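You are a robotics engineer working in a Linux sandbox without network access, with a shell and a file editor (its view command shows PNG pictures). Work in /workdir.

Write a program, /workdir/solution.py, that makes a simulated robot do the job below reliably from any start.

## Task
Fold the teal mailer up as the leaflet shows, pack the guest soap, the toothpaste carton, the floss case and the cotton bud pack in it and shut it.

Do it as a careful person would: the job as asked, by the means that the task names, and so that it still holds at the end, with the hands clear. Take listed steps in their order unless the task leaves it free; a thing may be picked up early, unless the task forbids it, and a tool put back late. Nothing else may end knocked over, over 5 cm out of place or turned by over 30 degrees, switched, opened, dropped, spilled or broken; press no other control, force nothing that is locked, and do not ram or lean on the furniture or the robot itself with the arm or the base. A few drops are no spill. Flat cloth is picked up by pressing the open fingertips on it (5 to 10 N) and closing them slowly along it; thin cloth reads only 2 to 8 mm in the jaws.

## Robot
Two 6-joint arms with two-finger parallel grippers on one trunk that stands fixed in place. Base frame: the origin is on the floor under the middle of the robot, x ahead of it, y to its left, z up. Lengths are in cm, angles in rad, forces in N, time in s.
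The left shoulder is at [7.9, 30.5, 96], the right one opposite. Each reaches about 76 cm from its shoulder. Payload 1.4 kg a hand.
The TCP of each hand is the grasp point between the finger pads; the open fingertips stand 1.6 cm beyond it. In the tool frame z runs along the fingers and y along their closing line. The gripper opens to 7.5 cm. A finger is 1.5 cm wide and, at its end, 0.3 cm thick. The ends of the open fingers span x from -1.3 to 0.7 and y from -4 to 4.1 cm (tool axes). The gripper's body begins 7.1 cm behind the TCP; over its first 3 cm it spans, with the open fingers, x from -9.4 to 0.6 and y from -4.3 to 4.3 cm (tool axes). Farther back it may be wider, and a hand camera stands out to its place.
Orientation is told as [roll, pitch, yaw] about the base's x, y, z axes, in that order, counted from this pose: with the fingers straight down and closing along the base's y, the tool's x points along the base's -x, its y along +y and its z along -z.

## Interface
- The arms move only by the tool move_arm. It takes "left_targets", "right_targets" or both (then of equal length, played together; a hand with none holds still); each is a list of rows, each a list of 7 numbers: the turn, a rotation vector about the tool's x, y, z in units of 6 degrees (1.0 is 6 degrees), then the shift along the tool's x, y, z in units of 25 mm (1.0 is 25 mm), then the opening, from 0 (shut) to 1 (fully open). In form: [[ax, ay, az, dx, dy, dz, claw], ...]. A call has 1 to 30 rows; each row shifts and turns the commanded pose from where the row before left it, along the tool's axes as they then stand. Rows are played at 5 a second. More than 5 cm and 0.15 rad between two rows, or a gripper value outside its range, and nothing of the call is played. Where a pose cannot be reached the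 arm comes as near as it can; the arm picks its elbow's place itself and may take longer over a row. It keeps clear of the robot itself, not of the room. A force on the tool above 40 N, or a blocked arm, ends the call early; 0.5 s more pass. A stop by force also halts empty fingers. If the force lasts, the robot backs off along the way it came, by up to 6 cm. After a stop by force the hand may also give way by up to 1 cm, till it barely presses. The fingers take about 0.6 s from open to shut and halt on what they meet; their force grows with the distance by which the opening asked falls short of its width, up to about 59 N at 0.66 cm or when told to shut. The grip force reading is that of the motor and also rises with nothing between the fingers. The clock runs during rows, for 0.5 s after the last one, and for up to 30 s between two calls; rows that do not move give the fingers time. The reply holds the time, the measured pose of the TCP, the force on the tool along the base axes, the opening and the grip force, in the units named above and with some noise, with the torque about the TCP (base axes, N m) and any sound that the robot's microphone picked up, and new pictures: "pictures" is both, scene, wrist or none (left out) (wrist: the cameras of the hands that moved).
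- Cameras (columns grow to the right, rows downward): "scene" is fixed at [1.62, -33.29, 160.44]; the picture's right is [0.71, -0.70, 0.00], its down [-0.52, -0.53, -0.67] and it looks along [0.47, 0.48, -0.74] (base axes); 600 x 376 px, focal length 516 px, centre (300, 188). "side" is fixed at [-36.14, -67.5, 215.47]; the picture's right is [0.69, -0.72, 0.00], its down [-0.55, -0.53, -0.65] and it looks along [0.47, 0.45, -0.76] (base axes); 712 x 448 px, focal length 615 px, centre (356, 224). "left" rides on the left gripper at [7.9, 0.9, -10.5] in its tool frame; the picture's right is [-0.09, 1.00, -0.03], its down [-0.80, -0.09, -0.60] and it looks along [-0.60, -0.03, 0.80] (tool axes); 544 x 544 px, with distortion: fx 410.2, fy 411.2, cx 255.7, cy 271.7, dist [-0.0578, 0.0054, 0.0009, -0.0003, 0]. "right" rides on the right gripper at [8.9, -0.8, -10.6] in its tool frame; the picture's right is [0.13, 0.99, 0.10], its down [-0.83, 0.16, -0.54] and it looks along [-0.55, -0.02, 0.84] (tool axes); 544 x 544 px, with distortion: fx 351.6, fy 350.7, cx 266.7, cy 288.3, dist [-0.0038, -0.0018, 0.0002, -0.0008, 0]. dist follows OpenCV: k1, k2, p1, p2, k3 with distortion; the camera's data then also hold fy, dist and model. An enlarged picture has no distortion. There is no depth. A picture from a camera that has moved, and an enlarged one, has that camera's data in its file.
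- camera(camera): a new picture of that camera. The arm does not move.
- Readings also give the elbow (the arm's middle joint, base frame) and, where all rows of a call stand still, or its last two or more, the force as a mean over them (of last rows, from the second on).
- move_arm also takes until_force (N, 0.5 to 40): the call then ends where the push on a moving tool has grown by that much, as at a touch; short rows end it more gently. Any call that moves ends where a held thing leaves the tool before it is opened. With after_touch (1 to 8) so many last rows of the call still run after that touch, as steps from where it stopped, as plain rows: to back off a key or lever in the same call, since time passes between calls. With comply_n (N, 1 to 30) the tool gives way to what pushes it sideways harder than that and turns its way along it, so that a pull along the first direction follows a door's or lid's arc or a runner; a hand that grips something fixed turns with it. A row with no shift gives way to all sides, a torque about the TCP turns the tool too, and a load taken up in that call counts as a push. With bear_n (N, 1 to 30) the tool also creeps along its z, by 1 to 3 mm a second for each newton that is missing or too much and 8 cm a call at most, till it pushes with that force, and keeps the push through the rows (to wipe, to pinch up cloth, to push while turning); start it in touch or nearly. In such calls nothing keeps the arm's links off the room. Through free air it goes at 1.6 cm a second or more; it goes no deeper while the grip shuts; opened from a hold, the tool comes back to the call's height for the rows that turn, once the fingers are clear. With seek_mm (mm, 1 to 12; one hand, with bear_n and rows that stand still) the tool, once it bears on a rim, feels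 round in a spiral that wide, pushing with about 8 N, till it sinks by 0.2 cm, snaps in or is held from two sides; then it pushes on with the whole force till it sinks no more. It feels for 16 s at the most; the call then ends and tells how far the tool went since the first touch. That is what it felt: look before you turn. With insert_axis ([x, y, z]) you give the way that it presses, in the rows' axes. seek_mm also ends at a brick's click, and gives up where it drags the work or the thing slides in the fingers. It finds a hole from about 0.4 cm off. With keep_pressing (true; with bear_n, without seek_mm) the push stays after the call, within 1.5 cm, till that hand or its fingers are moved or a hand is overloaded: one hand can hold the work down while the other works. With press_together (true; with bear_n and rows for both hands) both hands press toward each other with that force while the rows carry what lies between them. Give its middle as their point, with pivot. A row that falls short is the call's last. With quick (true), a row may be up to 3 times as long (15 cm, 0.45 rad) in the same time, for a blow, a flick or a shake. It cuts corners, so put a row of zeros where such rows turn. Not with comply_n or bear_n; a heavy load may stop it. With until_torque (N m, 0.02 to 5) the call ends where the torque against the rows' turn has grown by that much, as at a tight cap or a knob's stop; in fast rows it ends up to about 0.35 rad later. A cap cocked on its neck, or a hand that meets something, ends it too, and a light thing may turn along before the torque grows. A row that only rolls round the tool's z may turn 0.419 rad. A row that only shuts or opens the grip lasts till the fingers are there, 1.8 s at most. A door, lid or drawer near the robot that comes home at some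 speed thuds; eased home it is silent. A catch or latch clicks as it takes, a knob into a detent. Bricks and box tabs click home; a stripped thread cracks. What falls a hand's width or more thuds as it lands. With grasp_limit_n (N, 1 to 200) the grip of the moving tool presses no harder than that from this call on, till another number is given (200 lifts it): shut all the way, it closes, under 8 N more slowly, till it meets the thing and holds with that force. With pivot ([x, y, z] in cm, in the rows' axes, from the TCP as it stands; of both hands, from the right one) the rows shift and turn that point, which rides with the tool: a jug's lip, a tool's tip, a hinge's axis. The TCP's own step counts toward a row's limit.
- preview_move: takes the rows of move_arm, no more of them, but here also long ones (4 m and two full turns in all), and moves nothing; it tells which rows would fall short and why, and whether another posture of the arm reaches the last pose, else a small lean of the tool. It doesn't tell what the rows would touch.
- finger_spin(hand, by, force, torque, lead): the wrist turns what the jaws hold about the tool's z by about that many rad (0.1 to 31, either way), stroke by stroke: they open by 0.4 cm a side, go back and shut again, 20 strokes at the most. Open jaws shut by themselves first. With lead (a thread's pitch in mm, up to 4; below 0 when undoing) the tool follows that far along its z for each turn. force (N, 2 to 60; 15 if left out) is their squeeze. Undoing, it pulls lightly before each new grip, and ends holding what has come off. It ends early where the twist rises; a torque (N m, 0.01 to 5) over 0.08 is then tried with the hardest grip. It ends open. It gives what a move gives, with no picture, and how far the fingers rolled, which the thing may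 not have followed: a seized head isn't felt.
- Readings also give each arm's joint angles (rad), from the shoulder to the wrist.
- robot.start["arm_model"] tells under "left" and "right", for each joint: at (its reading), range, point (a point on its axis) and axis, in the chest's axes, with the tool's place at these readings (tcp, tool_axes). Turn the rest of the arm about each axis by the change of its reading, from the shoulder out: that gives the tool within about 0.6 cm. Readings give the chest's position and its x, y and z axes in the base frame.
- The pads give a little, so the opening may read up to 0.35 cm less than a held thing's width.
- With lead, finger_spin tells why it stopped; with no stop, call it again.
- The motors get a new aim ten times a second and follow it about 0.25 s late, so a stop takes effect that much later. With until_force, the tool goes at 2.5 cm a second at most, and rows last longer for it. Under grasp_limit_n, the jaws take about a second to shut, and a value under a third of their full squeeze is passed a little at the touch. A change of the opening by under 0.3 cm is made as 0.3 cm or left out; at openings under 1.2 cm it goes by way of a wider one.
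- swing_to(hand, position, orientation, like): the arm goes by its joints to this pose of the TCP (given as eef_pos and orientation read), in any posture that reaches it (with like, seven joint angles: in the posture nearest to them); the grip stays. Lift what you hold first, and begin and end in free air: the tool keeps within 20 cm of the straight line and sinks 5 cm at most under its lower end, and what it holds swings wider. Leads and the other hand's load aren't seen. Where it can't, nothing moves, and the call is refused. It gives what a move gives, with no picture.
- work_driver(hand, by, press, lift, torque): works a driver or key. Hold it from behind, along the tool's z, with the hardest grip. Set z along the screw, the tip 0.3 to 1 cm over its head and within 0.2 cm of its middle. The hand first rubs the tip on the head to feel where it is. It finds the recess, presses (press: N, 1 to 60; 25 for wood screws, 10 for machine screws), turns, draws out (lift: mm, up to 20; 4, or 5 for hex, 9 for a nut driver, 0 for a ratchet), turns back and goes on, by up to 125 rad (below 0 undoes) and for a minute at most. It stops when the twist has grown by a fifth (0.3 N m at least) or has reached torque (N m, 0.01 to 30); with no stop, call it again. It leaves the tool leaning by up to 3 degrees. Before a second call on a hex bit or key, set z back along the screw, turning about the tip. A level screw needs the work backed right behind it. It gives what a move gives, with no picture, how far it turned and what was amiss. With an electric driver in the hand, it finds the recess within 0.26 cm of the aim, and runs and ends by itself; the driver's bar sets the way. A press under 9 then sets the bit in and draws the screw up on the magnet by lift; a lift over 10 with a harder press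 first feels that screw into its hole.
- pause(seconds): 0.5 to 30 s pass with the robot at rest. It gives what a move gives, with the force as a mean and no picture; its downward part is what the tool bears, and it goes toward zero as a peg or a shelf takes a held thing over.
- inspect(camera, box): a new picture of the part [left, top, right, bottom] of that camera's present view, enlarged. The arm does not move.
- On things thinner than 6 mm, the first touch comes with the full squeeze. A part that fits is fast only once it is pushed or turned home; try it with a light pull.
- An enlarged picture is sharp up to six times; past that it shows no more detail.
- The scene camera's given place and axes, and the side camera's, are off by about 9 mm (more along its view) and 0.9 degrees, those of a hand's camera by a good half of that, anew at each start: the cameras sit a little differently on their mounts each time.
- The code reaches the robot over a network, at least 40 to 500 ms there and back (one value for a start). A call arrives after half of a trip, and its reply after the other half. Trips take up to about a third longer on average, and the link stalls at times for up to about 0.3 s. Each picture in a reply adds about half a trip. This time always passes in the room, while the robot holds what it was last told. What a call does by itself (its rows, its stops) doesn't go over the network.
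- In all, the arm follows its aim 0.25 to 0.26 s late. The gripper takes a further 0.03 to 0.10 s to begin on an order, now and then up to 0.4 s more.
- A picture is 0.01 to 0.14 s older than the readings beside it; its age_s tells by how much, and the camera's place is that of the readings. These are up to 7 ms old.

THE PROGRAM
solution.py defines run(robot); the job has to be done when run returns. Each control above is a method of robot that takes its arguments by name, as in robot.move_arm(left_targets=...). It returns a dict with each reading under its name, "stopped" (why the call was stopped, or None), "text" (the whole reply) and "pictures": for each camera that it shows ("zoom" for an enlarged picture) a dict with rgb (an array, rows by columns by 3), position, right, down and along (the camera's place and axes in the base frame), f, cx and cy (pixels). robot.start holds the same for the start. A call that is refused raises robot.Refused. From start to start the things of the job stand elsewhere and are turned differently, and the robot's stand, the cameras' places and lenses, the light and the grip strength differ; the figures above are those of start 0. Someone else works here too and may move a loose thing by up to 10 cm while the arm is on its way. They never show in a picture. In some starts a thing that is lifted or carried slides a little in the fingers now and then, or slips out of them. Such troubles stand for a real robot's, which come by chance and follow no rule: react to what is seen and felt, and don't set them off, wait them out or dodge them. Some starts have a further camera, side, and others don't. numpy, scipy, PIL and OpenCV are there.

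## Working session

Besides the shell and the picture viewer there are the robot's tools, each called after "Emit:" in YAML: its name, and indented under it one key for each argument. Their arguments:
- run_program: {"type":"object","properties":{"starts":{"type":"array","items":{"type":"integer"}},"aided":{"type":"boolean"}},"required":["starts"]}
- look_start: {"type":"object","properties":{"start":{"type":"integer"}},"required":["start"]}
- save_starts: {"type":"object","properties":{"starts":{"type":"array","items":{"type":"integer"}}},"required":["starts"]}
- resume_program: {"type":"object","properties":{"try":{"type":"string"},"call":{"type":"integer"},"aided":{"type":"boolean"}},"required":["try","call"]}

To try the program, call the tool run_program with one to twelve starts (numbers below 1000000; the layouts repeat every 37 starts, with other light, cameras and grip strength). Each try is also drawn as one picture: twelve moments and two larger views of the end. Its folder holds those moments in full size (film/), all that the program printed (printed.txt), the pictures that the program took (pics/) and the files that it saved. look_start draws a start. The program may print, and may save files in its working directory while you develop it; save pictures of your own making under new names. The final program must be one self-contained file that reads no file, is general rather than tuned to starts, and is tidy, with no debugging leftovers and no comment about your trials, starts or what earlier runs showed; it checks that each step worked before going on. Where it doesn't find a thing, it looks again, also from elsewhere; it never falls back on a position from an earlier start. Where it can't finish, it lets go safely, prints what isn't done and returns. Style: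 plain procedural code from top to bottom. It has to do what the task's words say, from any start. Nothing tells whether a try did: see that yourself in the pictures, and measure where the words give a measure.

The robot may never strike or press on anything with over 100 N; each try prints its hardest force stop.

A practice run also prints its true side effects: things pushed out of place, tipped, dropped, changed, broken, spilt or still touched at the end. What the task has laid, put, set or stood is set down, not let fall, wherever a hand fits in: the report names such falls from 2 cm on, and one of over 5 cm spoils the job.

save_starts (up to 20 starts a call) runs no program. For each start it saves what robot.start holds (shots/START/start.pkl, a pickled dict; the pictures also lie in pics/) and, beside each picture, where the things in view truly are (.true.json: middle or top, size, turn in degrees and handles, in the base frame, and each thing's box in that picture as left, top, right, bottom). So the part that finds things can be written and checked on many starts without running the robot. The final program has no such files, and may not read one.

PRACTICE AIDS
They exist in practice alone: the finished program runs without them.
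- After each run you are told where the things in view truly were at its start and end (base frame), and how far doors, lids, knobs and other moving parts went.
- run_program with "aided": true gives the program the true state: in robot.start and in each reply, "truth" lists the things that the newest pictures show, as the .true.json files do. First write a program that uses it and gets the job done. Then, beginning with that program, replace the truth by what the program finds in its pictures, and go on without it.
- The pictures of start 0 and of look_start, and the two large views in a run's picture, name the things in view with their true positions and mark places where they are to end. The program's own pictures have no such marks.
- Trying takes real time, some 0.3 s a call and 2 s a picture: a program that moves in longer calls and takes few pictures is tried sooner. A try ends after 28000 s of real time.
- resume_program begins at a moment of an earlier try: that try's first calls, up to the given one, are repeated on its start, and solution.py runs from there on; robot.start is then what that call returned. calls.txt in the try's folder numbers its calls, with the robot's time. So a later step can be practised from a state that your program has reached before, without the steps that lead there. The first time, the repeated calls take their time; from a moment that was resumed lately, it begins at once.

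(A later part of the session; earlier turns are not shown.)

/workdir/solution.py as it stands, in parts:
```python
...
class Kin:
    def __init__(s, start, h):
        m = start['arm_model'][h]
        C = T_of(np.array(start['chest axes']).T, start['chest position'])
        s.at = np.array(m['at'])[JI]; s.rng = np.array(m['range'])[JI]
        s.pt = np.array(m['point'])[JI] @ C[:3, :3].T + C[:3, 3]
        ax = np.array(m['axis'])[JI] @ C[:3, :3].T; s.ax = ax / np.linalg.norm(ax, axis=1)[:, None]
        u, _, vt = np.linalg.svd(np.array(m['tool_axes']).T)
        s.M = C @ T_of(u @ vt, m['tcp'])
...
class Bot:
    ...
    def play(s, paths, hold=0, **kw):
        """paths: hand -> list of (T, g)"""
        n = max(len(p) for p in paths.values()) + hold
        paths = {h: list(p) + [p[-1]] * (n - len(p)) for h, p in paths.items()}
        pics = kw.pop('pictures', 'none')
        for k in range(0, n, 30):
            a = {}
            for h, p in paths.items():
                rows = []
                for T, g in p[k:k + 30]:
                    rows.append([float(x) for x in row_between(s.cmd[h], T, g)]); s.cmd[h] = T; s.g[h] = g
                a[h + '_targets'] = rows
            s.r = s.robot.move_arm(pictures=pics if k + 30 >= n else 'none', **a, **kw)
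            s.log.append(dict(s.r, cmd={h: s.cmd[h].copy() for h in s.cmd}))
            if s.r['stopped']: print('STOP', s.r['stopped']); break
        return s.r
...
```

View /workdir/m.png

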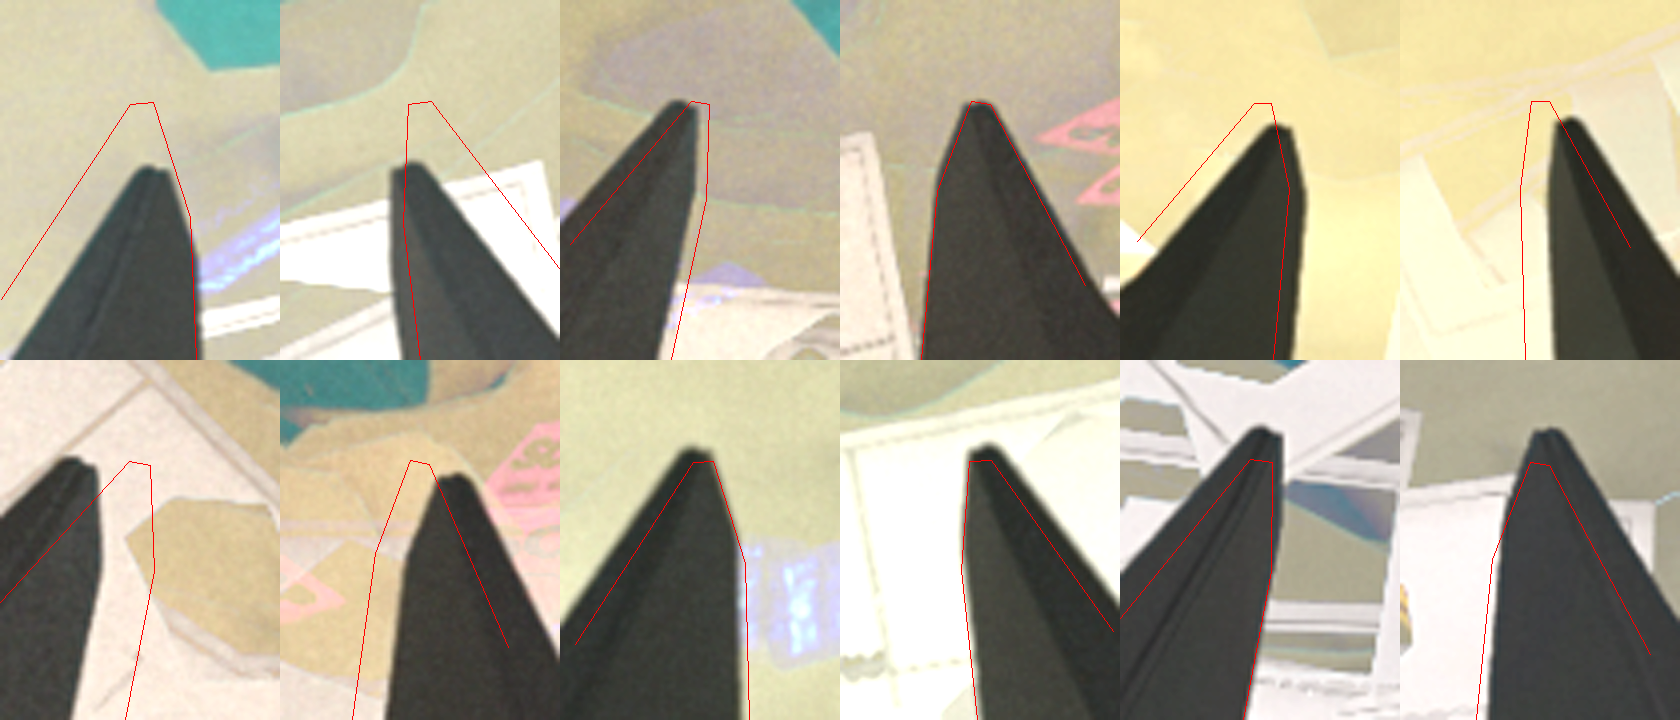

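```bash
mkdir -p /workdir/src; cd /workdir/src; cat > 10_geom.py <<'E'
import math
from types import SimpleNamespace

import cv2
import numpy as np
from scipy.ndimage import map_coordinates
from scipy.optimize import least_squares
from scipy.spatial.transform import Rotation

HANDS = ("left", "right")
UP = np.array([0.0, 0.0, 1.0])
S = SimpleNamespace()  # all that the program knows about the robot and the job


class Failed(Exception):
    """A step could not be done."""


# ---------------------------------------------------------------- geometry

def unit(v):
    v = np.asarray(v, float)
    return v / (np.linalg.norm(v) + 1e-12)


def cross(a, b):
    return np.array([a[1] * b[2] - a[2] * b[1], a[2] * b[0] - a[0] * b[2], a[0] * b[1] - a[1] * b[0]])


def rot(v):
    """Rotation matrix of a rotation vector."""
    a = math.sqrt(v[0] * v[0] + v[1] * v[1] + v[2] * v[2])
    if a < 1e-12:
        return np.eye(3)
    x, y, z, c, s = v[0] / a, v[1] / a, v[2] / a, math.cos(a), math.sin(a)
    t = 1 - c
    return np.array([[c + x * x * t, x * y * t - z * s, x * z * t + y * s],
                     [x * y * t + z * s, c + y * y * t, y * z * t - x * s],
                     [x * z * t - y * s, y * z * t + x * s, c + z * z * t]])


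def turn(axis, degrees):
    return rot(unit(axis) * math.radians(degrees))


def rotvec(R):
    v = np.array([R[2, 1] - R[1, 2], R[0, 2] - R[2, 0], R[1, 0] - R[0, 1]]) / 2
    s, c = math.sqrt(v @ v), (R[0, 0] + R[1, 1] + R[2, 2] - 1) / 2
    if c < -0.9:
        return Rotation.from_matrix(R).as_rotvec()
    return v * (math.atan2(s, c) / s) if s > 1e-9 else v


def pose(R=None, p=(0, 0, 0)):
    T = np.eye(4)
    if R is not None:
        T[:3, :3] = R
    T[:3, 3] = p
    return T


def inv(T):
    return pose(T[:3, :3].T, -T[:3, :3].T @ T[:3, 3])


def apply(T, X):
    return np.asarray(X, float) @ T[:3, :3].T + T[:3, 3]


def nudge(x):
    """Pose of a shift x[:3] and a rotation vector x[3:]."""
    return pose(rot(x[3:6]), x[:3])


def offset(T):
    return np.concatenate([T[:3, 3], rotvec(T[:3, :3])])


def shifted(T, d):
    return pose(T[:3, :3], T[:3, 3] + np.asarray(d, float))


def blend(A, B, t):
    return pose(A[:3, :3] @ rot(t * rotvec(A[:3, :3].T @ B[:3, :3])), A[:3, 3] + t * (B[:3, 3] - A[:3, 3]))


def upright(x, y, z, yaw):
    return pose(turn(UP, yaw), (x, y, z))


def yaw_of(T):
    return math.degrees(math.atan2(T[1, 0], T[0, 0]))


def wrap(degrees):
    return (degrees + 180) % 360 - 180


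def heading(degrees):
    return np.array([math.cos(math.radians(degrees)), math.sin(math.radians(degrees)), 0.0])


def orthonormal(R):
    u, _, vt = np.linalg.svd(R)
    return u @ vt


E
cat > 20_arm.py <<'E'
# ---------------------------------------------------------------- arm model

JOINTS = [0, 1, 3, 4, 5, 6]
TOOL_DOWN = np.diag([-1.0, 1.0, -1.0])
TIP = np.array([-0.08, 0.0, 1.6])  # middle of the shut fingers' end, tool frame
LINK_MASSES = (1.5, 1.0, 0.45, 0.4, 0.7)
# Errors of an arm: its mount (6), its joints' zeros (6), their sag under load (4), its camera's seat (6).
ERROR_MEAN = np.r_[np.zeros(12), np.radians([0.04, 0.04, 0.2, 0.1]), np.zeros(6)]
ERROR_SPREAD = np.r_[1.5, 1.0, 1.0, np.radians([0.5, 0.6, 0.3, 0.7, 0.8, 0.8, 3.5, 2.0, 2.5, 0.04, 0.06, 0.15, 0.2]),
                     0.4, 0.4, 0.8, np.radians([0.4, 0.4, 0.4])]


def new_arm(start, hand):
    model = start["arm_model"][hand]
    chest = pose(orthonormal(np.array(start["chest axes"]).T), start["chest position"])
    arm = SimpleNamespace(
        at=np.array(model["at"])[JOINTS], limits=np.array(model["range"])[JOINTS],
        points=apply(chest, np.array(model["point"])[JOINTS]),
        axes=np.array([unit(chest[:3, :3] @ a) for a in np.array(model["axis"])[JOINTS]]),
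        tool=chest @ pose(orthonormal(np.array(model["tool_axes"]).T), model["tcp"]),
        error=ERROR_MEAN.copy(), aim=read_pose(start, hand), grip=min(1.0, start[hand + "_gripper_width"] / 7.5),
        side=1 if hand == "left" else -1, views=[], tips=None, lens=None, seat=None)
    arm.aim_joints = np.array(start[hand + "_joint angles"])[JOINTS]
    return arm


def read_pose(reply, hand):
    return pose(Rotation.from_euler("xyz", reply[hand + "_orientation"]).as_matrix() @ TOOL_DOWN, reply[hand + "_eef_pos"])


def chain(arm, q):
    """Tool pose, joint axes and joint places at the joint angles q."""
    R, p, axes, points = np.eye(3), np.zeros(3), [], []
    for axis, point, angle in zip(arm.axes, arm.points, q - arm.at):
        axes.append(R @ axis)
        points.append(R @ point + p)
        R = R @ rot(axis * angle)
        p = points[-1] - R @ point
    return pose(R, p) @ arm.tool, np.array(axes), np.array(points)


def gravity_load(arm, q):
    T, axes, points = chain(arm, q)
    centres = [(points[1] + points[2]) / 2, (points[2] + points[3]) / 2, points[4], points[5], apply(T, (-4.4, 0, -9))]
    load = np.zeros(4)
    for j in range(1, 5):
        lever = sum(m * (c - points[j]) for m, c in zip(LINK_MASSES[j - 1:], centres[j - 1:]))
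        load[j - 1] = 0.0981 * (axes[j][1] * lever[0] - axes[j][0] * lever[1])
    return load


def mount(arm, error):
    return pose(p=arm.points[0]) @ nudge(error[:6]) @ pose(p=-arm.points[0])


def joint_slip(error, load):
    return error[6:12] + np.r_[0, error[12:16] * load, 0]


def true_pose(arm, q, error=None, load=None):
    """Where the tool really is when the motors read q."""
    error = arm.error if error is None else error
    load = gravity_load(arm, q) if load is None else load
    return mount(arm, error) @ chain(arm, q + joint_slip(error, load))[0]


def solve_chain(arm, target, q, rounds=40):
    """Joint angles for a tool pose of the ideal arm, and what is left of the distance."""
    weight, miss = np.array([1, 1, 1, 20, 20, 20.0]), 1e9
    for _ in range(rounds):
        T, axes, points = chain(arm, q)
        e = np.concatenate([target[:3, 3] - T[:3, 3], rotvec(target[:3, :3] @ T[:3, :3].T)]) * weight
        before, miss = miss, math.sqrt(e @ e)
        if miss < 2e-3 or abs(before - miss) < 1e-4:
            break
        J = np.vstack([np.cross(axes, T[:3, 3] - points).T, axes.T]) * weight[:, None]
        step = np.linalg.solve(J.T @ J + 0.3 * np.eye(6), J.T @ e)
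        q = np.clip(q + step * min(1, 0.4 / (np.abs(step).max() + 1e-9)), arm.limits[:, 0] - 0.15, arm.limits[:, 1] + 0.15)
    return q, miss


def solve(arm, target, q):
    """Motor angles that bring the tool truly to the target, and their room to the joints' ends (below 0: out of reach)."""
    real, miss = solve_chain(arm, inv(mount(arm, arm.error)) @ target, q + arm.error[6:12])
    q = real - joint_slip(arm.error, gravity_load(arm, real))
    room = min((q - arm.limits[:, 0]).min(), (arm.limits[:, 1] - q).min(), q[2] - 0.42)
    return q, room if miss < 0.02 else min(room, 0) - miss


def motor_angles(hand):
    """The joints' readings, sharpened by the steadier reading of the tool's pose."""
    return solve_chain(S.arm[hand], read_pose(S.reply, hand), np.array(S.reply[hand + "_joint angles"])[JOINTS])[0]


def where(hand):
    return true_pose(S.arm[hand], motor_angles(hand))


def aimed(hand):
    return true_pose(S.arm[hand], S.arm[hand].aim_joints)


def width(hand):
    return S.reply[hand + "_gripper_width"]


E
cat > 30_move.py <<'E'
# ---------------------------------------------------------------- motion

def call(name, **arguments):
    reply = getattr(S.robot, name)(**arguments)
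    if "left_eef_pos" in reply:
        S.reply = reply
    return reply


def resync(hand):
    arm = S.arm[hand]
    arm.aim, arm.aim_joints = read_pose(S.reply, hand), motor_angles(hand)


def play(tracks, **options):
    """Play lists of (motor angles, opening), one for each moving hand. Tells whether all rows ran."""
    count = max(len(track) for track in tracks.values())
    for first in range(0, count, 30):
        rows = {}
        for hand, track in tracks.items():
            arm, rows[hand + "_targets"] = S.arm[hand], []
            for i in range(first, min(first + 30, count)):
                q, grip = track[min(i, len(track) - 1)]
                T = chain(arm, q)[0]
                step = offset(inv(arm.aim) @ T)
                rows[hand + "_targets"].append([*map(float, step[3:] / math.radians(6)), *map(float, step[:3] / 2.5), float(grip)])
                arm.aim, arm.aim_joints, arm.grip = T, q, grip
        reply = call("move_arm", pictures="none", **rows, **options)
        if reply["stopped"] or any("reach" in key for key in reply):
            S.halt = reply["stopped"] or next(str(reply[key]) for key in reply if "reach" in key)
            for hand in tracks:
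                resync(hand)
            return False
    return True


def steps_between(A, B, pace):
    d = offset(inv(A) @ B)
    return max(1, math.ceil(max(np.linalg.norm(d[:3]) / pace, np.linalg.norm(d[3:]) / min(0.11, 0.09 * pace)) - 1e-6))


def follow(paths, pace=2.5, grips=None, rest=0, **options):
    """Move the hands through lists of true tool poses (of equal length), at pace cm a row."""
    grips = grips or {}
    tracks = {hand: [] for hand in paths}
    last = {hand: (aimed(hand), S.arm[hand].aim_joints) for hand in paths}
    for k in range(max(len(path) for path in paths.values())):
        goals = {hand: path[min(k, len(path) - 1)] for hand, path in paths.items()}
        count = max(steps_between(last[hand][0], goal, pace) for hand, goal in goals.items())
        for hand, goal in goals.items():
            begin, q = last[hand]
            for i in range(count):
                q, room = solve(S.arm[hand], blend(begin, goal, (i + 1) / count), q)
                if room < 0:
                    raise Failed(f"the {hand} hand cannot reach {np.round(goal[:3, 3], 1)}")
                tracks[hand].append((q, grips.get(hand, S.arm[hand].grip)))
            last[hand] = goal, q
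    return play({hand: track + track[-1:] * rest for hand, track in tracks.items()}, **options)


def go(hand, *path, grip=None, **options):
    return follow({hand: path}, grips=None if grip is None else {hand: grip}, **options)


def set_grip(hand, opening, **options):
    return play({hand: [(S.arm[hand].aim_joints, opening)] * 2}, **options)


def joint_track(arm, begin, end, pace=3.0):
    """Motor angles on the straight way through joint space, in steps that a row can take."""
    count = 1
    while True:
        track = [begin + (end - begin) * i / count for i in range(count + 1)]
        poses = [chain(arm, q)[0] for q in track]
        need = max(steps_between(a, b, pace) for a, b in zip(poses, poses[1:]))
        if need == 1:
            return track[1:]
        count = count * need if count == 1 else count + max(1, count // 6)


def swing(goals, grips=None, rest=0):
    """Move the hands through joint space to motor angles."""
    return play({hand: [(q, (grips or {}).get(hand, S.arm[hand].grip))
                        for q in joint_track(S.arm[hand], S.arm[hand].aim_joints, goal) + [goal] * rest]
                 for hand, goal in goals.items()})


def posture(hand, target):
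    """Motor angles for a true tool pose, found from a plain posture, and their room."""
    arm = S.arm[hand]
    bearing = math.atan2(target[1, 3] - arm.points[0][1], target[0, 3] - arm.points[0][0])
    roll = math.radians(wrap(math.degrees(math.atan2(-target[0, 1], target[1, 1]) - bearing)))
    return solve(arm, target, np.array([-arm.side * bearing, 0.6, 1.5, 0.8, 1.57, arm.side * roll]))


def tool(tip, facing, lean=0.0, toward=0.0, point=TIP):
    """Tool pose with a point of it at tip. Upright, its camera would look toward the heading facing;
    the fingers then lean by some degrees so that they point toward another heading."""
    R = turn(cross(heading(toward), UP), lean) @ turn(UP, facing) @ TOOL_DOWN
    return pose(R, np.asarray(tip, float) - R @ point)


E
cat > 40_see.py <<'E'
# ---------------------------------------------------------------- cameras

def camera_pose(picture):
    return pose(orthonormal(np.array([picture["right"], picture["down"], picture["along"]]).T), picture["position"])


def project(lens, camera, X):
    c = (np.asarray(X, float) - camera[:3, 3]) @ camera[:3, :3]
    z = np.maximum(c[..., 2], 0.5)
    x, y = c[..., 0] / z, c[..., 1] / z
    if lens.get("dist") is not None:
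        k1, k2, p1, p2, k3 = lens["dist"]
        r2 = np.minimum(x * x + y * y, 2.0)
        d = 1 + r2 * (k1 + r2 * (k2 + r2 * k3))
        x, y = x * d + 2 * p1 * x * y + p2 * (r2 + 2 * x * x), y * d + p1 * (r2 + 2 * y * y) + 2 * p2 * x * y
    return np.stack([lens["f"] * x + lens["cx"] - 0.5, lens.get("fy", lens["f"]) * y + lens["cy"] - 0.5], -1)


def hand_hulls(opening):
    """Corner points of the convex pieces of a gripper, in its tool frame."""
    cuts = [(1.6, -0.7, 0.22), (-1.0, -3.1, 0.65), (-3.5, -5.5, 1.55), (-5.3, -9.4, 2.3), (-6.6, -9.4, 2.3)]
    hulls = [[(x, s * (opening / 2 + y), z) for z, back, thick in pair for x in (back, 0.6) for y in (0, thick)]
             for s in (1, -1) for pair in zip(cuts, cuts[1:])]
    hulls.append([(x, y, z) for x in (-9.4, 0.7) for y in (-4.4, 4.4) for z in (-6.2, -9.5)])
    return [np.array(hull, float) for hull in hulls]


def cover(lens, camera, hulls, grow):
    """Mask of what some convex pieces cover in a picture."""
    mask = np.zeros(lens["rgb"].shape[:2], np.uint8)
    for hull in hulls:
        if ((hull - camera[:3, 3]) @ camera[:3, 2]).max() > 1:
            cv2.fillConvexPoly(mask, cv2.convexHull(np.clip(project(lens, camera, hull), -9999, 9999).astype(np.int32)), 1)
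    return cv2.dilate(mask, np.ones((2 * grow + 1, 2 * grow + 1), np.uint8)) > 0


def smooth(rgb, sigma):
    return cv2.GaussianBlur(rgb.astype(np.float32), (0, 0), sigma)


def teal_mask(rgb):
    r, g, b = cv2.split(smooth(rgb, 1.0))
    return (g - r > 0.17 * (g + r) + 2) & (b < 1.35 * g) & (b > 0.6 * g)


def sample(image, uv, outside=0.0):
    return map_coordinates(image, [uv[..., 1], uv[..., 0]], order=1, cval=outside)


def find_steps(image, uv, normals, reach):
    """Places near uv where the image falls most steeply along the normals, and by how much."""
    t = np.arange(-reach - 1, reach + 1.01, 0.5)
    values = sample(image, uv[:, None] + t[None, :, None] * normals[:, None], np.nan)
    fall, t = np.nan_to_num(values[:, :-4] - values[:, 4:]), t[2:-2]
    best = np.argmax(fall * (1 - 0.3 * (t / reach) ** 2), 1)
    i, k = np.clip(best, 1, len(t) - 2), np.arange(len(uv))
    a, b, c = fall[k, i - 1], fall[k, i], fall[k, i + 1]
    shift = t[i] + 0.25 * np.clip((a - c) / np.minimum(a - 2 * b + c, -1e-6), -2, 2)
    return uv + shift[:, None] * normals, np.where(best == i, b, 0)


def edge_normals(lens, camera, X, along, outward):
    uv = project(lens, camera, X)
    tangent = project(lens, camera, X + 0.05 * along) - uv
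    normals = np.c_[tangent[:, 1], -tangent[:, 0]] / (np.linalg.norm(tangent, axis=1)[:, None] + 1e-9)
    return uv, normals * np.sign(np.sum(normals * (project(lens, camera, X + 0.05 * outward) - uv), 1))[:, None]


def hidden(mask, uv):
    return sample(mask.astype(np.float32), uv, 1.0) > 0.01


E
cat > 50_model.py <<'E'
# ---------------------------------------------------------------- the mailer
# Its frame lies in the middle of the floor panel: x to its right, y to its back, z up.

HALF = 0.15  # half the board's thickness


def mirrored(points):
    return points + [(-x, y) for x, y in points[::-1]]


def cut_panels():
    """For each panel: its parent, a point of its crease, the way it extends from there, and its outline when flat."""
    panels = {
        "floor": (None, (0, 0), (0, 1), mirrored([(10.33, -5.9), (10.33, 5.9)])),
        "front": ("floor", (0, -5.9), (0, -1), mirrored([(0.55, -11.05), (0.95, -11.45), (1.1, -12.0), (10.12, -12.0), (10.12, -5.9)])),
        "back": ("floor", (0, 5.9), (0, 1), mirrored([(10.12, 5.9), (10.12, 12.0)])),
        "lid": ("back", (0, 12.0), (0, 1), mirrored([(9.34, 12.0), (9.34, 23.53)])),
        "flap": ("lid", (0, 23.45), (0, 1), mirrored([(8.82, 23.45), (8.82, 26.8), (8.65, 27.64), (8.18, 28.36), (7.46, 28.83), (6.62, 29.0)]))}
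    ear = [(9.98, 6.23), (15.17, 6.23), (15.59, 6.64), (15.59, 10.24), (13.1, 11.62), (9.98, 11.85)]
    wing = [(9.2, 12.28), (9.95, 12.38), (11.0, 12.86), (12.0, 13.68), (12.85, 14.65), (13.7, 15.85), (14.49, 17.17), (14.49, 21.0), (9.2, 22.9)]
    for side, s in (("right ", 1), ("left ", -1)):
        for name, parent, crease, outline in (
                ("front ear", "front", 9.98, [(x, -y) for x, y in ear]), ("back ear", "back", 9.98, ear),
                ("outer", "floor", 10.33, [(10.33, -6.04), (16.58, -6.04), (16.58, 6.04), (10.33, 6.04)]),
                ("rim", side + "outer", 16.42, [(16.42, -5.66), (17.1, -5.64), (17.1, 5.64), (16.42, 5.66)]),
                ("inner", side + "rim", 17.1, [(17.1, -5.64), (23.16, -5.34), (23.16, 5.34), (17.1, 5.64)]),
                ("wing", "lid", 9.2, wing)):
            panels[side + name] = (parent, (s * crease, 0), (s, 0), [(s * x, y) for x, y in outline])
    return {name: SimpleNamespace(parent=parent, crease=np.array([*crease, 0.0]), way=np.array([*way, 0.0]), outline=np.array(outline, float))
            for name, (parent, crease, way, outline) in panels.items()}


PANELS = cut_panels()


def panel_poses(box, angles):
    """For each panel, the pose that takes its flat coordinates to the base frame."""
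    poses = {}
    for name, panel in PANELS.items():
        R = turn(cross(panel.way, UP), angles.get(name, 0.0))
        poses[name] = poses[panel.parent] @ pose(R, panel.crease - R @ panel.crease) if panel.parent else box
    return poses


def border(outline, gap=0.5):
    """Points along an outline, with the outward direction at each."""
    sign = np.sign(np.sum(outline[:, 0] * np.roll(outline[:, 1], -1) - outline[:, 1] * np.roll(outline[:, 0], -1)))
    points, normals = [], []
    for a, b in zip(outline, np.roll(outline, -1, 0)):
        count = max(1, int(np.linalg.norm(b - a) / gap))
        points += [(*(a + (i + 0.5) / count * (b - a)), 0.0) for i in range(count)]
        normals += [sign * unit([b[1] - a[1], a[0] - b[0], 0])] * count
    return np.array(points), np.array(normals)


def within(outline, point):
    return cv2.pointPolygonTest(outline.astype(np.float32), (float(point[0]), float(point[1])), False) >= 0


def blank_border():
    points, normals = map(np.concatenate, zip(*[border(panel.outline) for panel in PANELS.values()]))
    free = np.array([not any(within(panel.outline, p) for panel in PANELS.values()) for p in points + 0.6 * normals])
    tab = (np.abs(points[:, 0]) > 23) & (np.abs(np.abs(points[:, 1]) - 3.1) < 1.4)
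    return points[free & ~tab] + HALF * UP, normals[free & ~tab]


BLANK, BLANK_OUT = blank_border()


E
cat > 60_calib.py <<'E'
# ---------------------------------------------------------------- the flat blank as a calibration target

def shift_scores(image, inside, outside, shifts):
    return (sample(image, inside[None] + shifts[:, None]) - sample(image, outside[None] + shifts[:, None])).sum(1)


def fit_blank(picture, camera, blocked, search):
    """Pose of a camera in the flat blank's frame, refined from a guess that may be some pixels off, and its covariance."""
    r, g, _ = cv2.split(smooth(picture["rgb"], 0.7))
    teal, along = teal_mask(picture["rgb"]), np.cross(UP, BLANK_OUT)
    if (teal & ~blocked).sum() < 800:
        return None
    level = np.median((g - r)[teal])
    if search:
        vote = cv2.GaussianBlur(np.where(blocked, 0, np.where(teal, 1, -1)).astype(np.float32), (0, 0), 2)
        shifts = np.array([(a, b) for a in range(-search, search + 1, 4) for b in range(-search, search + 1, 4)])
        guesses = []
        for roll in (-6, -3, 0, 3, 6):
            rolled = camera @ pose(turn(UP, roll))
            uv, n = edge_normals(picture, rolled, BLANK[::2], along[::2], BLANK_OUT[::2])
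            scores = shift_scores(vote, uv - 7 * n, uv + 7 * n, shifts)
            du, dv = shifts[scores.argmax()] / picture["f"]
            guesses.append((scores.max(), rolled @ pose(rot([dv, -du, 0]))))
        camera = max(guesses, key=lambda guess: guess[0])[1]
    guess, prior = camera, np.diag([0.3] * 3 + [120.0] * 3)
    for reach in (16, 12, 8, 6, 4, 3, 3):
        uv, n = edge_normals(picture, camera, BLANK, along, BLANK_OUT)
        found, fall = find_steps(g - r, uv, n, reach)
        seen = ~hidden(blocked, found) & (apply(inv(camera), BLANK)[:, 2] > 3)
        k = seen & (fall > 0.2 * level)
        if k.sum() < 40:
            return None
        for _ in range(3):
            miss = np.sum((project(picture, camera, BLANK[k]) - found[k]) * n[k], 1)
            J = np.array([np.sum((project(picture, camera @ nudge(e), BLANK[k]) - found[k]) * n[k], 1) - miss
                          for e in np.eye(6) * 1e-4]).T / 1e-4
            weight = 1 / (1 + (5 * miss / reach) ** 2)
            information = J.T @ (J * weight[:, None]) + prior
            camera = camera @ nudge(-np.linalg.solve(information, J.T @ (weight * miss) + prior @ offset(inv(guess) @ camera)))
    good = (np.abs(miss) < 0.8).sum()
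    if good < 40 or good < 0.55 * seen.sum():
        return None
    return camera, 0.5 * np.linalg.inv(information), good


def top_view(picture, camera, image, height, corner, size, cell):
    """An image of a camera as it lies on a level plane; x runs along the rows, y along the columns."""
    x, y = np.meshgrid(corner[0] + cell * np.arange(size[0]), corner[1] + cell * np.arange(size[1]), indexing="ij")
    uv = project(picture, camera, np.stack([x, y, np.full_like(x, height)], -1)).astype(np.float32)
    return cv2.remap(image, uv[..., 0], uv[..., 1], cv2.INTER_LINEAR)


def search_blank(picture, camera, height):
    """Rough pose of the flat blank in a picture of a fixed camera."""
    cell, corner, half = 0.6, np.array([-20.0, -85.0]), 56
    vote = top_view(picture, camera, np.where(teal_mask(picture["rgb"]), 1, -0.6).astype(np.float32), height, corner, (230, 284), cell)
    best = -np.inf, None
    for yaw in range(0, 360, 3):
        shape = np.zeros((2 * half + 1, 2 * half + 1), np.uint8)
        for panel in PANELS.values():
            cv2.fillPoly(shape, [np.round((panel.outline @ turn(UP, yaw)[:2, :2].T)[:, ::-1] / cell + half).astype(np.int32)], 1)
        halo = cv2.dilate(shape, np.ones((9, 9), np.uint8))
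        scores = cv2.matchTemplate(vote, 2.0 * shape.astype(np.float32) - halo, cv2.TM_CCORR)
        if scores.max() > best[0]:
            x, y = corner + cell * (np.array(np.unravel_index(scores.argmax(), scores.shape)) + half)
            best = scores.max(), upright(x, y, height, yaw)
    return best[1]


def finger_edges():
    """Points on the open fingertips' outline as the hand's camera sees it, with the edges' directions."""
    points, along, outward = [], [], []
    for s in (1, -1):
        corners = np.array([(0.55, s * 4.39, -1.0), (0.55, s * 3.97, 1.6), (0.55, s * 3.75, 1.6), (-0.7, s * 3.75, 1.6), (-3.1, s * 3.75, -1.0)])
        for a, b, out, places in zip(corners, corners[1:], ((0, s, 0), (1, 0, 1), (0, -s, 0), (0, -s, 0)),
                                     (np.linspace(0.3, 0.92, 8), np.linspace(0.25, 0.65, 5), np.linspace(0.25, 0.85, 5), np.linspace(0.1, 0.6, 4))):
            points += [a + t * (b - a) for t in places]
            along += [unit(b - a)] * len(places)
            outward += [unit(out)] * len(places)
    return np.array(points), np.array(along), np.array(outward)


def find_fingertips(arm, pictures):
    """Match the open fingertips' outline, which stays dark in all of a hand's pictures."""
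    gray = smooth(np.max([p["rgb"].max(2) for p in pictures], 0), 0.6)
    points, along, outward = finger_edges()
    uv, normals = edge_normals(pictures[0], arm.seat, points, along, outward)
    shifts = np.array([(a, b) for a in range(-45, 46) for b in range(-45, 46)], float)
    dark = -np.log(np.minimum(gray, 2.2 * np.median(sample(gray, uv + (0, 70) - 12 * normals))) + 5)
    found, fall = np.zeros_like(uv), np.zeros(len(uv))
    for finger in (points[:, 1] > 0, points[:, 1] < 0):
        u, n = uv[finger], normals[finger]
        shift = shifts[shift_scores(dark, u - 2 * n, u + 2 * n, shifts).argmax()]
        found[finger], fall[finger] = find_steps(-gray, u + shift, n, 3)
    arm.tips = points[fall > 4], found[fall > 4], normals[fall > 4]


def arm_misfit(arm, error, places):
    """How badly a set of errors explains what the hand's camera saw."""
    seat = arm.seat @ nudge(error[16:])
    misfit = [(error - ERROR_MEAN) / ERROR_SPREAD]
    for view in arm.views:
        predicted = inv(places[view.place]) @ true_pose(arm, view.joints, error, view.load) @ seat
        misfit.append(view.weight @ offset(inv(view.camera) @ predicted))
    if arm.tips is not None:
        points, found, normals = arm.tips
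        misfit.append(np.sum((project(arm.lens, seat, points) - found) * normals, 1))
    return np.concatenate(misfit)


def calibrate():
    """Fit both arms' errors, the table's height and each place at which the blank was seen."""
    count, size = len(S.places), len(ERROR_MEAN)
    before = np.array([(T[0, 3], T[1, 3], yaw_of(T)) for T in S.places])

    def unpack(x):
        return [upright(a, b, x[-1], yaw) for a, b, yaw in x[2 * size:-1].reshape(count, 3)]

    def misfit(x):
        places = unpack(x)
        return np.concatenate([arm_misfit(S.arm[hand], x[i * size:(i + 1) * size], places) for i, hand in enumerate(HANDS)]
                              + [(x[2 * size:-1] - before.ravel()) / 5, [(x[-1] - S.rough_height) / 1.0]])

    x = np.concatenate([S.arm[hand].error for hand in HANDS] + [before.ravel(), [S.places[-1][2, 3]]])
    scale = np.concatenate([ERROR_SPREAD, ERROR_SPREAD, np.ones(3 * count + 1)])
    for robust in (False, True):
        x = least_squares(misfit, x, x_scale=scale, loss="soft_l1" if robust else "linear", f_scale=2.0, max_nfev=5).x
    for i, hand in enumerate(HANDS):
        S.arm[hand].error = x[i * size:(i + 1) * size]
    S.places = unpack(x)
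    S.box, S.table = S.places[-1], x[-1] - HALF
    for fixed in S.fixed.values():
        if fixed.in_blank is not None:
            fixed.pose = S.places[fixed.place] @ fixed.in_blank


def hand_camera(hand):
    arm = S.arm[hand]
    return where(hand) @ arm.seat @ nudge(arm.error[16:])


def shoot(name):
    return call("camera", camera=name)["pictures"][name]


def view_blank(hand, search):
    """Take a picture of the flat blank with a hand's camera and keep what it tells of the arm."""
    arm, picture = S.arm[hand], shoot(hand)
    blocked = cover(picture, arm.seat, hand_hulls(width(hand)), 16)
    fit = fit_blank(picture, inv(S.places[-1]) @ hand_camera(hand), blocked, search)
    if fit is not None:
        joints = motor_angles(hand)
        covariance = fit[1] + np.diag([0.06 ** 2] * 3 + [math.radians(0.12) ** 2] * 3)
        arm.views.append(SimpleNamespace(camera=fit[0], weight=np.linalg.cholesky(np.linalg.inv(covariance)).T,
                                         joints=joints, load=gravity_load(arm, joints), place=len(S.places) - 1))
    return picture


def park_joints(hand):
    side = S.arm[hand].side
    return posture(hand, tool((30, 44 * side, 97), 20 * side))[0]


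def park(*hands, grip=1.0):
    swing({hand: park_joints(hand) for hand in hands}, {hand: grip for hand in hands})


def find_blank():
    """Find the flat blank in the fixed cameras, which also tells how these truly stand."""
    found = []
    for name, fixed in S.fixed.items():
        picture = shoot(name)
        fixed.picture = picture
        guess = search_blank(picture, fixed.pose, S.rough_height)
        fit = fit_blank(picture, inv(guess) @ fixed.pose, np.zeros(picture["rgb"].shape[:2], bool), 0)
        if fit is not None:
            fixed.in_blank, fixed.place = fit[0], len(S.places)
            found.append((fit[2], guess))
    if not found:
        return False
    S.places.append(max(found, key=lambda f: f[0])[1])
    S.box = S.places[-1]
    return True


def viewing_postures(hand, count, rng):
    """Varied postures from which a hand's camera sees much of the blank."""
    arm, centre, candidates = S.arm[hand], apply(S.box, (0, 6, 0)), []
    bearing = math.degrees(math.atan2(centre[1] - arm.points[0][1], centre[0] - arm.points[0][0]))
    border_points = apply(S.box, BLANK[::4])
    for _ in range(1500):
        R = tool((0, 0, 0), bearing + rng.uniform(-95, 95), rng.uniform(0, 50), bearing + rng.uniform(-110, 110))[:3, :3]
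        eye = centre + np.r_[rng.uniform(-9, 9, 2), 0] - rng.uniform(26, 46) * (R @ unit([-0.35, 0, 0.94]))
        T = pose(R, eye - R @ arm.seat[:3, 3])
        uv = project(arm.lens, T @ arm.seat, border_points)
        visible = np.mean((uv.min(1) > 10) & (uv[:, 0] < 534) & (uv[:, 1] < 290))
        if T[2, 3] > centre[2] + 11 and 22 < T[0, 3] < 50 and T[1, 3] * arm.side > -12 and visible > 0.5:
            q, room = posture(hand, T)
            if room > 0.1:
                candidates.append(q)
                if len(candidates) >= 8 * count:
                    break
    chosen = []
    while candidates and len(chosen) < count:
        known = chosen + [view.joints for view in arm.views] or [arm.aim_joints]
        chosen.append(candidates.pop(int(np.argmax([min(np.linalg.norm((q - k) * (2, 1, 1, 1, 1, 0.6)) for k in known) for q in candidates]))))
    ordered = [arm.aim_joints]
    while chosen:
        ordered.append(chosen.pop(int(np.argmin([np.abs(q - ordered[-1]).max() for q in chosen]))))
    return ordered[1:]


def survey(count):
    """Look at the flat blank from several postures of each arm, and calibrate the arms on it."""
    rng = np.random.default_rng(len(S.places))
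    for hand in HANDS:
        arm, pictures = S.arm[hand], []
        for q in viewing_postures(hand, count, rng):
            swing({hand: q}, {hand: 1.0}, rest=2)
            pictures.append(view_blank(hand, 24 if arm.tips is not None else 56))
        if arm.tips is None and pictures:
            find_fingertips(arm, pictures)
        park(hand)
    calibrate()


def begin(robot):
    start = robot.start
    S.robot, S.reply, S.halt = robot, start, None
    S.arm = {hand: new_arm(start, hand) for hand in HANDS}
    for hand, arm in S.arm.items():
        arm.lens = start["pictures"][hand]
        arm.seat = inv(arm.aim) @ camera_pose(arm.lens)
    S.fixed = {name: SimpleNamespace(pose=camera_pose(picture), stated=camera_pose(picture), in_blank=None)
               for name, picture in start["pictures"].items() if name not in HANDS}
    S.places, S.rough_height = [], 74.0


E
cat > 90_dev.py <<'E'
# ---------------------------------------------------------------- dev harness
import pickle, base64, zlib, traceback, os
np.set_printoptions(precision=2, suppress=True, linewidth=200)
DEV = SimpleNamespace(n=0, log=[], snaps={})
SHORT = {'front wall': 'front', 'back wall': 'back', 'tuck flap': 'flap', 'lid': 'lid'}
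for _s in ('left ', 'right '):
    SHORT.update({_s + a: _s + b for a, b in (('front ear', 'front ear'), ('back ear', 'back ear'), ('outer wall', 'outer'), ('wall top', 'rim'), ('inner wall', 'inner'), ('lid wing', 'wing'))})
def _slim(o):
    if isinstance(o, dict): return {k: (np.zeros(v.shape, np.uint8) if k == 'rgb' else _slim(v)) for k, v in o.items()}
    if isinstance(o, SimpleNamespace): return SimpleNamespace(**_slim(vars(o)))
    if isinstance(o, list): return [_slim(v) for v in o]
    return o
def state(): return _slim({k: v for k, v in vars(S).items() if k != 'robot'})
def call(name, **arguments):
    DEV.n += 1
    reply = getattr(S.robot, name)(**arguments)
    if "left_eef_pos" in reply:
        S.reply = reply
        if reply['stopped'] or any('reach' in k for k in reply): print('  !!', DEV.n, reply['stopped'], [str(reply[k])[:200] for k in reply if 'reach' in k])
        extra = [f'{k}: {reply[k]}' for k in reply if any(w in k for w in ('sound', 'hear', 'microphone'))]
        if extra: print('  ~~', DEV.n, extra)
    e = dict(n=DEV.n, name=name, reply=reply if not reply.get('pictures') else dict(reply), last={k: v for k, v in S.reply.items() if k != 'pictures'})
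    if reply.get('pictures'):
        e['state'] = {k: v for k, v in state().items() if k != 'reply'}
        e['reply']['pictures'] = {c: dict(p, rgb=None, png=cv2.imencode('.png', p['rgb'])[1]) for c, p in reply['pictures'].items()}
    DEV.log.append(e); DEV.last = reply
    return reply
def mark(tag):
    DEV.snaps[tag] = (DEV.n, zlib.compress(pickle.dumps(state())))
    print(f'== {tag}: call {DEV.n} t={S.reply["time_s"]}')
def truth(r=None):
    r = r or DEV.last
    t = r.get('truth') or []
    m = [x for x in t if x['name'] == 'teal mailer']
    return (m[0] if m else None), {SHORT[x['name'][12:]]: x['now'] for x in t if 'now' in x}
def peek(tag='', cam='scene', at=None, size=26, only=None):
    if cam in S.fixed:
        fx = S.fixed[cam]; p = fx.picture; H, W = p['rgb'].shape[:2]
        c = apply(S.box, (0, 3, 3) if at is None else at)
        u = project(p, fx.pose, c); r = p['f'] * size / np.linalg.norm(c - fx.pose[:3, 3])
        box = [int(max(0, u[0] - r)), int(max(0, u[1] - r * H / W)), int(min(W, u[0] + r)), int(min(H, u[1] + r * H / W))]
        r = call('inspect', camera=cam, box=box)
    else: r = call('camera', camera=cam)
    m, a = truth(r); DEV.log[-1]['tag'] = tag
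    print(f'[{DEV.n}] {tag}', m and (m['centre'], m['yaw'], m['tilt']), {k: v for k, v in a.items() if abs(v) > 1.5 or k in (only or ())})
    return m, a
def show(hand, tag=''):
    T, A = where(hand), aimed(hand); t = apply(T, TIP)
    print(f'   {tag} {hand[0]} tip', apply(inv(S.box), t) + [0, 0, HALF], 'lag', S.box[:3, :3].T @ (t - apply(A, TIP)), np.degrees(rotvec(T[:3, :3] @ A[:3, :3].T)), 'F', S.box[:3, :3].T @ S.reply[hand + '_ft_force'], 'w', width(hand))
def run(robot):
    try:
        if RESUME:
            DEV.n = RESUME[0]; vars(S).update(pickle.loads(zlib.decompress(base64.b64decode(RESUME[1])))); S.robot = robot
            if 'left_eef_pos' in robot.start: S.reply = robot.start
            DEV.last = robot.start
        main(robot)
    except Exception:
        print(traceback.format_exc()[-1500:])
    finally:
        pickle.dump(DEV.log, open('log.pkl', 'wb')); pickle.dump(DEV.snaps, open('snaps.pkl', 'wb'))
E
cat > /workdir/mk.py <<'E'
#!/usr/bin/env python3
"""mk.py exp.py [run_dir tag]: build a dev solution.py"""
import sys,glob,pickle,base64
src=''.join(open(f).read() for f in sorted(glob.glob('/workdir/src/[0-8]*.py')))+open('/workdir/src/90_dev.py').read()
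res=None
if len(sys.argv)>2:
    d=glob.glob(f'/workdir/runs/{sys.argv[2]}*')[0]
    n,b=pickle.load(open(d+'/snaps.pkl','rb'))[sys.argv[3]]; res=(n,base64.b64encode(b).decode()); print('resume',d.split('/')[-1],n)
src+=f'RESUME = {res!r}\n'+open('/workdir/dev/'+sys.argv[1]).read()
compile(src,'solution.py','exec'); open('/workdir/solution.py','w').write(src)
E
chmod +x /workdir/mk.py
cat > /workdir/dev/x1.py <<'E'
def main(robot):
    begin(robot); t = time.process_time()
    park(*HANDS)
    print(find_blank(), S.box[:3, 3], yaw_of(S.box))
    survey(10)
    print(S.box[:3, 3], yaw_of(S.box), truth()[0], time.process_time() - t)
    for h, a in S.arm.items():
        print(h, len(a.views), a.error[:3], np.degrees(a.error[3:12]), np.degrees(a.error[12:16]), a.error[16:19], np.degrees(a.error[19:]))
        m = arm_misfit(a, a.error, S.places); n = 22 + 6 * len(a.views); print(np.sqrt(np.mean(m[:22] ** 2)), np.sqrt(np.mean(m[22:n] ** 2)), np.sqrt(np.mean(m[n:] ** 2)), len(m) - n)
    mark('cal')
    for h in HANDS:
        s = S.arm[h].side
        for xm, ym, lean in ((-4 * s, -1, 20), (-18 * s, -9, 30)):
            p = apply(S.box, (xm, ym, 0)); p[2] = S.table
            T = lambda z: tool(p + z * UP, -40 * s, lean, -40 * s)
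            swing({h: posture(h, T(6))[0]}, {h: 0.0}); go(h, T(1.2), pace=1)
            for z in (0.9, 0.6, 0.3, 0, -0.3, -0.6, -1.0, -1.5, -2.0):
                go(h, T(z), pace=0.3, rest=1); show(h, z)
            go(h, T(8))
        park(h)
import time
E
cd /workdir; ./mk.py x1.py
```

```text
(no output)
```

Emit:
run_program:
  starts: [2]
  aided: true

```text
start 2: the program ran to its end; ended at 155 s after 95 calls; force stops 2, the hardest at 42 N; side effects: none; picture: runs/007_start2/film.png
truly, at the start (base frame, cm): teal mailer middle [44.3, 0.1, 73.8], turned -86.0 degrees; guest soap middle [57.4, 19.9, 74.6], turned 105.0 degrees; teal mailer inside top [44.7, 0.2, 73.9], turned -86.0 degrees; toothpaste carton middle [43.6, 29.6, 74.6], turned 152.0 degrees; floss case middle [37.9, -30.4, 74.5], turned 31.0 degrees; cotton bud pack middle [35.0, -24.1, 74.5], turned -172.0 degrees; teal mailer left front ear middle [34.6, 12.1, 73.8], turned to -0.0 degrees (shut 90.0, open 0.0); teal mailer front wall middle [35.4, -0.5, 73.8], turned to 0.0 degrees (shut 90.0, open 0.0); teal mailer right front ear middle [36.3, -13.0, 73.8], turned to -0.0 degrees (shut 90.0, open 0.0); teal mailer left outer wall middle [43.3, 13.5, 73.8], turned to -0.0 degrees (shut 90.0, open 0.0); teal mailer left wall top middle [43.1, 16.9, 73.8], turned to 0.0 degrees (shut 90.0, open 0.0); teal mailer left inner wall middle [42.9, 20.2, 73.8], turned to 0.0 degrees (shut 90.0, open 0.0); teal mailer right outer wall middle [45.2, -13.2, 73.8], turned to -0.0 degrees (shut 90.0, open 0.0); teal mailer right wall top middle [45.4, -16.6, 73.8], turned to 0.0 degrees (shut 90.0, open 0.0); teal mailer right inner wall middle [45.6, -19.9, 73.8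], turned to 0.0 degrees (shut 90.0, open 0.0); teal mailer left back ear middle [52.2, 13.3, 73.8], turned to 0.0 degrees (shut 90.0, open 0.0)
truly, at the end (base frame, cm): teal mailer middle [44.3, 0.1, 73.8], turned -86.0 degrees; guest soap middle [57.4, 19.9, 74.6], turned 105.0 degrees; teal mailer inside top [44.7, 0.2, 73.9], turned -86.0 degrees; toothpaste carton middle [43.6, 29.6, 74.6], turned 152.0 degrees; floss case middle [37.9, -30.4, 74.5], turned 31.0 degrees; cotton bud pack middle [35.0, -24.1, 74.5], turned -172.0 degrees; teal mailer left inner wall middle [42.9, 20.2, 73.8], turned to -0.0 degrees (shut 90.0, open 0.0); teal mailer right inner wall middle [45.7, -19.9, 73.8], turned to -0.0 degrees (shut 90.0, open 0.0); teal mailer left wall top middle [43.1, 16.9, 73.8], turned to -0.0 degrees (shut 90.0, open 0.0); teal mailer right front ear middle [36.4, -13.1, 73.8], turned to 0.0 degrees (shut 90.0, open 0.0); teal mailer right wall top middle [45.4, -16.6, 73.8], turned to 0.0 degrees (shut 90.0, open 0.0); teal mailer left front ear middle [34.6, 12.1, 73.8], turned to 0.0 degrees (shut 90.0, open 0.0); teal mailer left outer wall middle [43.4, 13.5, 73.8], turned to 0.0 degrees (shut 90.0, open 0.0); teal mailer right outer wall middle [45.2, -13.2, 73.8], turned to 0.0 degrees (shut 90.0, open 0.0)
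truly, parts that move: teal mailer left front ear turns from 90 (shut) to 0 (open) degrees: -0 at the start, -0 to -0 on the way, 0 at the end; teal mailer front wall turns from 90 (shut) to 0 (open) degrees: 0 at the start, 0 to 0 on the way, 0 at the end; teal mailer right front ear turns from 90 (shut) to 0 (open) degrees: -0 at the start, -0 to -0 on the way, 0 at the end; teal mailer left outer wall turns from 90 (shut) to 0 (open) degrees: -0 at the start, -0 to -0 on the way, 0 at the end; teal mailer left wall top turns from 90 (shut) to 0 (open) degrees: 0 at the start, 0 to 0 on the way, -0 at the end; teal mailer left inner wall turns from 90 (shut) to 0 (open) degrees: 0 at the start, 0 to 0 on the way, -0 at the end; teal mailer right outer wall turns from 90 (shut) to 0 (open) degrees: -0 at the start, -0 to -0 on the way, 0 at the end; teal mailer right wall top turns from 90 (shut) to 0 (open) degrees: 0 at the start, 0 to 0 on the way, 0 at the end
w 0.0
   -1.0 l tip [-17.94  -8.84   0.48] lag [0.05 0.15 1.47] [-0.44 -0.31  0.27] F [-5.93 -9.43 24.3 ] w 0.0
   -1.5 l tip [-17.91  -8.85   0.45] lag [0.09 0.14 1.94] [-0.55 -0.21  0.19] F [ -7.72 -12.22  33.1 ] w 0.0
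  !! 68 stopped in row 3 (left hand): the force on the tool passed its limit at 42 N (the readings are from after the stop); the commanded pose is now the measured one []
   -2.0 l tip [-17.83  -8.98   0.49] lag [0. 0. 0.] [0. 0. 0.] F [-0.33 -0.38  0.2 ] w 0.0
   0.9 r tip [ 4.23 -1.06  0.93] lag [ 0.23 -0.05  0.03] [-0.37 -0.16 -0.17] F [0.02 0.3  0.3 ] w 0.0
   0.6 r tip [ 4.21 -1.    0.74] lag [0.21 0.01 0.14] [-0.33 -0.28 -0.19] F [ 0.29 -0.12  1.7 ] w 0.0
   0.3 r tip [ 4.21 -1.    0.72] lag [0.21 0.01 0.42] [-0.33 -0.28 -0.19] F [ 0.65 -0.74  1.9 ] w 0.0
   0 r tip [ 4.21 -1.    0.7 ] lag [0.21 0.01 0.7 ] [-0.33 -0.28 -0.19] F [ 1.03 -1.07  3.4 ] w 0.0
   -0.3 r tip [ 4.24 -0.99  0.66] lag [0.24 0.02 0.96] [-0.33 -0.28 -0.31] F [ 1.05 -2.37  5.4 ] w 0.0
   -0.6 r tip [ 4.24 -0.99  0.64] lag [0.24 0.02 1.24] [-0.33 -0.28 -0.31] F [ 1.63 -2.61  6.1 ] w 0.0
   -1.0 r tip [ 4.22 -1.    0.61] lag [0.22 0.01 1.61] [-0.33 -0.28 -0.19] F [ 1.58 -3.41  9.5 ] w 0.0
   -1.5 r tip [ 4.2  -0.98  0.59] lag [0.19 0.02 2.09] [-0.33 -0.28 -0.19] F [ 2.62 -4.38 11.5 ] w 0.0
   -2.0 r tip [ 4.21 -1.01  0.52] lag [ 0.21 -0.    2.52] [-0.33 -0.28 -0.19] F [ 4.38 -5.   15.7 ] w 0.0
   0.9 r tip [18.27 -9.04  0.84] lag [ 0.27 -0.03 -0.05] [-0.54 -0.09 -0.3 ] F [-0.09  0.11  0.4 ] w 0.0
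   0.6 r tip [18.29 -9.01  0.53] lag [ 0.29 -0.   -0.06] [-0.54 -0.09 -0.3 ] F [-0.76  0.65  1.1 ] w 0.0
   0.3 r tip [18.27 -9.    0.5 ] lag [0.27 0.   0.21] [-0.53 -0.24 -0.25] F [ 1.85 -2.33  4.6 ] w 0.0
   0 r tip [18.25 -9.01  0.49] lag [0.24 0.   0.5 ] [-0.45 -0.17 -0.19] F [ 1.95 -3.94  8.1 ] w 0.0
   -0.3 r tip [18.25 -9.    0.46] lag [0.25 0.   0.77] [-0.53 -0.24 -0.25] F [ 2.25 -5.36 14.4 ] w 0.0
   -0.6 r tip [18.25 -9.    0.44] lag [0.25 0.   1.05] [-0.53 -0.24 -0.25] F [ 3.5  -7.65 19.8 ] w 0.0
   -1.0 r tip [18.23 -9.02  0.41] lag [ 0.23 -0.01  1.41] [-0.39 -0.1  -0.25] F [ 4.37 -9.71 24.5 ] w 0.0
   -1.5 r tip [18.18 -9.04  0.36] lag [ 0.18 -0.04  1.87] [ 0.1  -0.03 -0.26] F [  6.15 -13.13  32.3 ] w 0.0
  !! 93 stopped in row 3 (right hand): the force on the tool passed its limit at 41 N (the readings are from after the stop); the commanded pose is now the measured one []
   -2.0 r tip [18.18 -9.01  0.55] lag [0. 0. 0.] [0. 0. 0.] F [-0.16 -0.89  1.2 ] w 0.0
```

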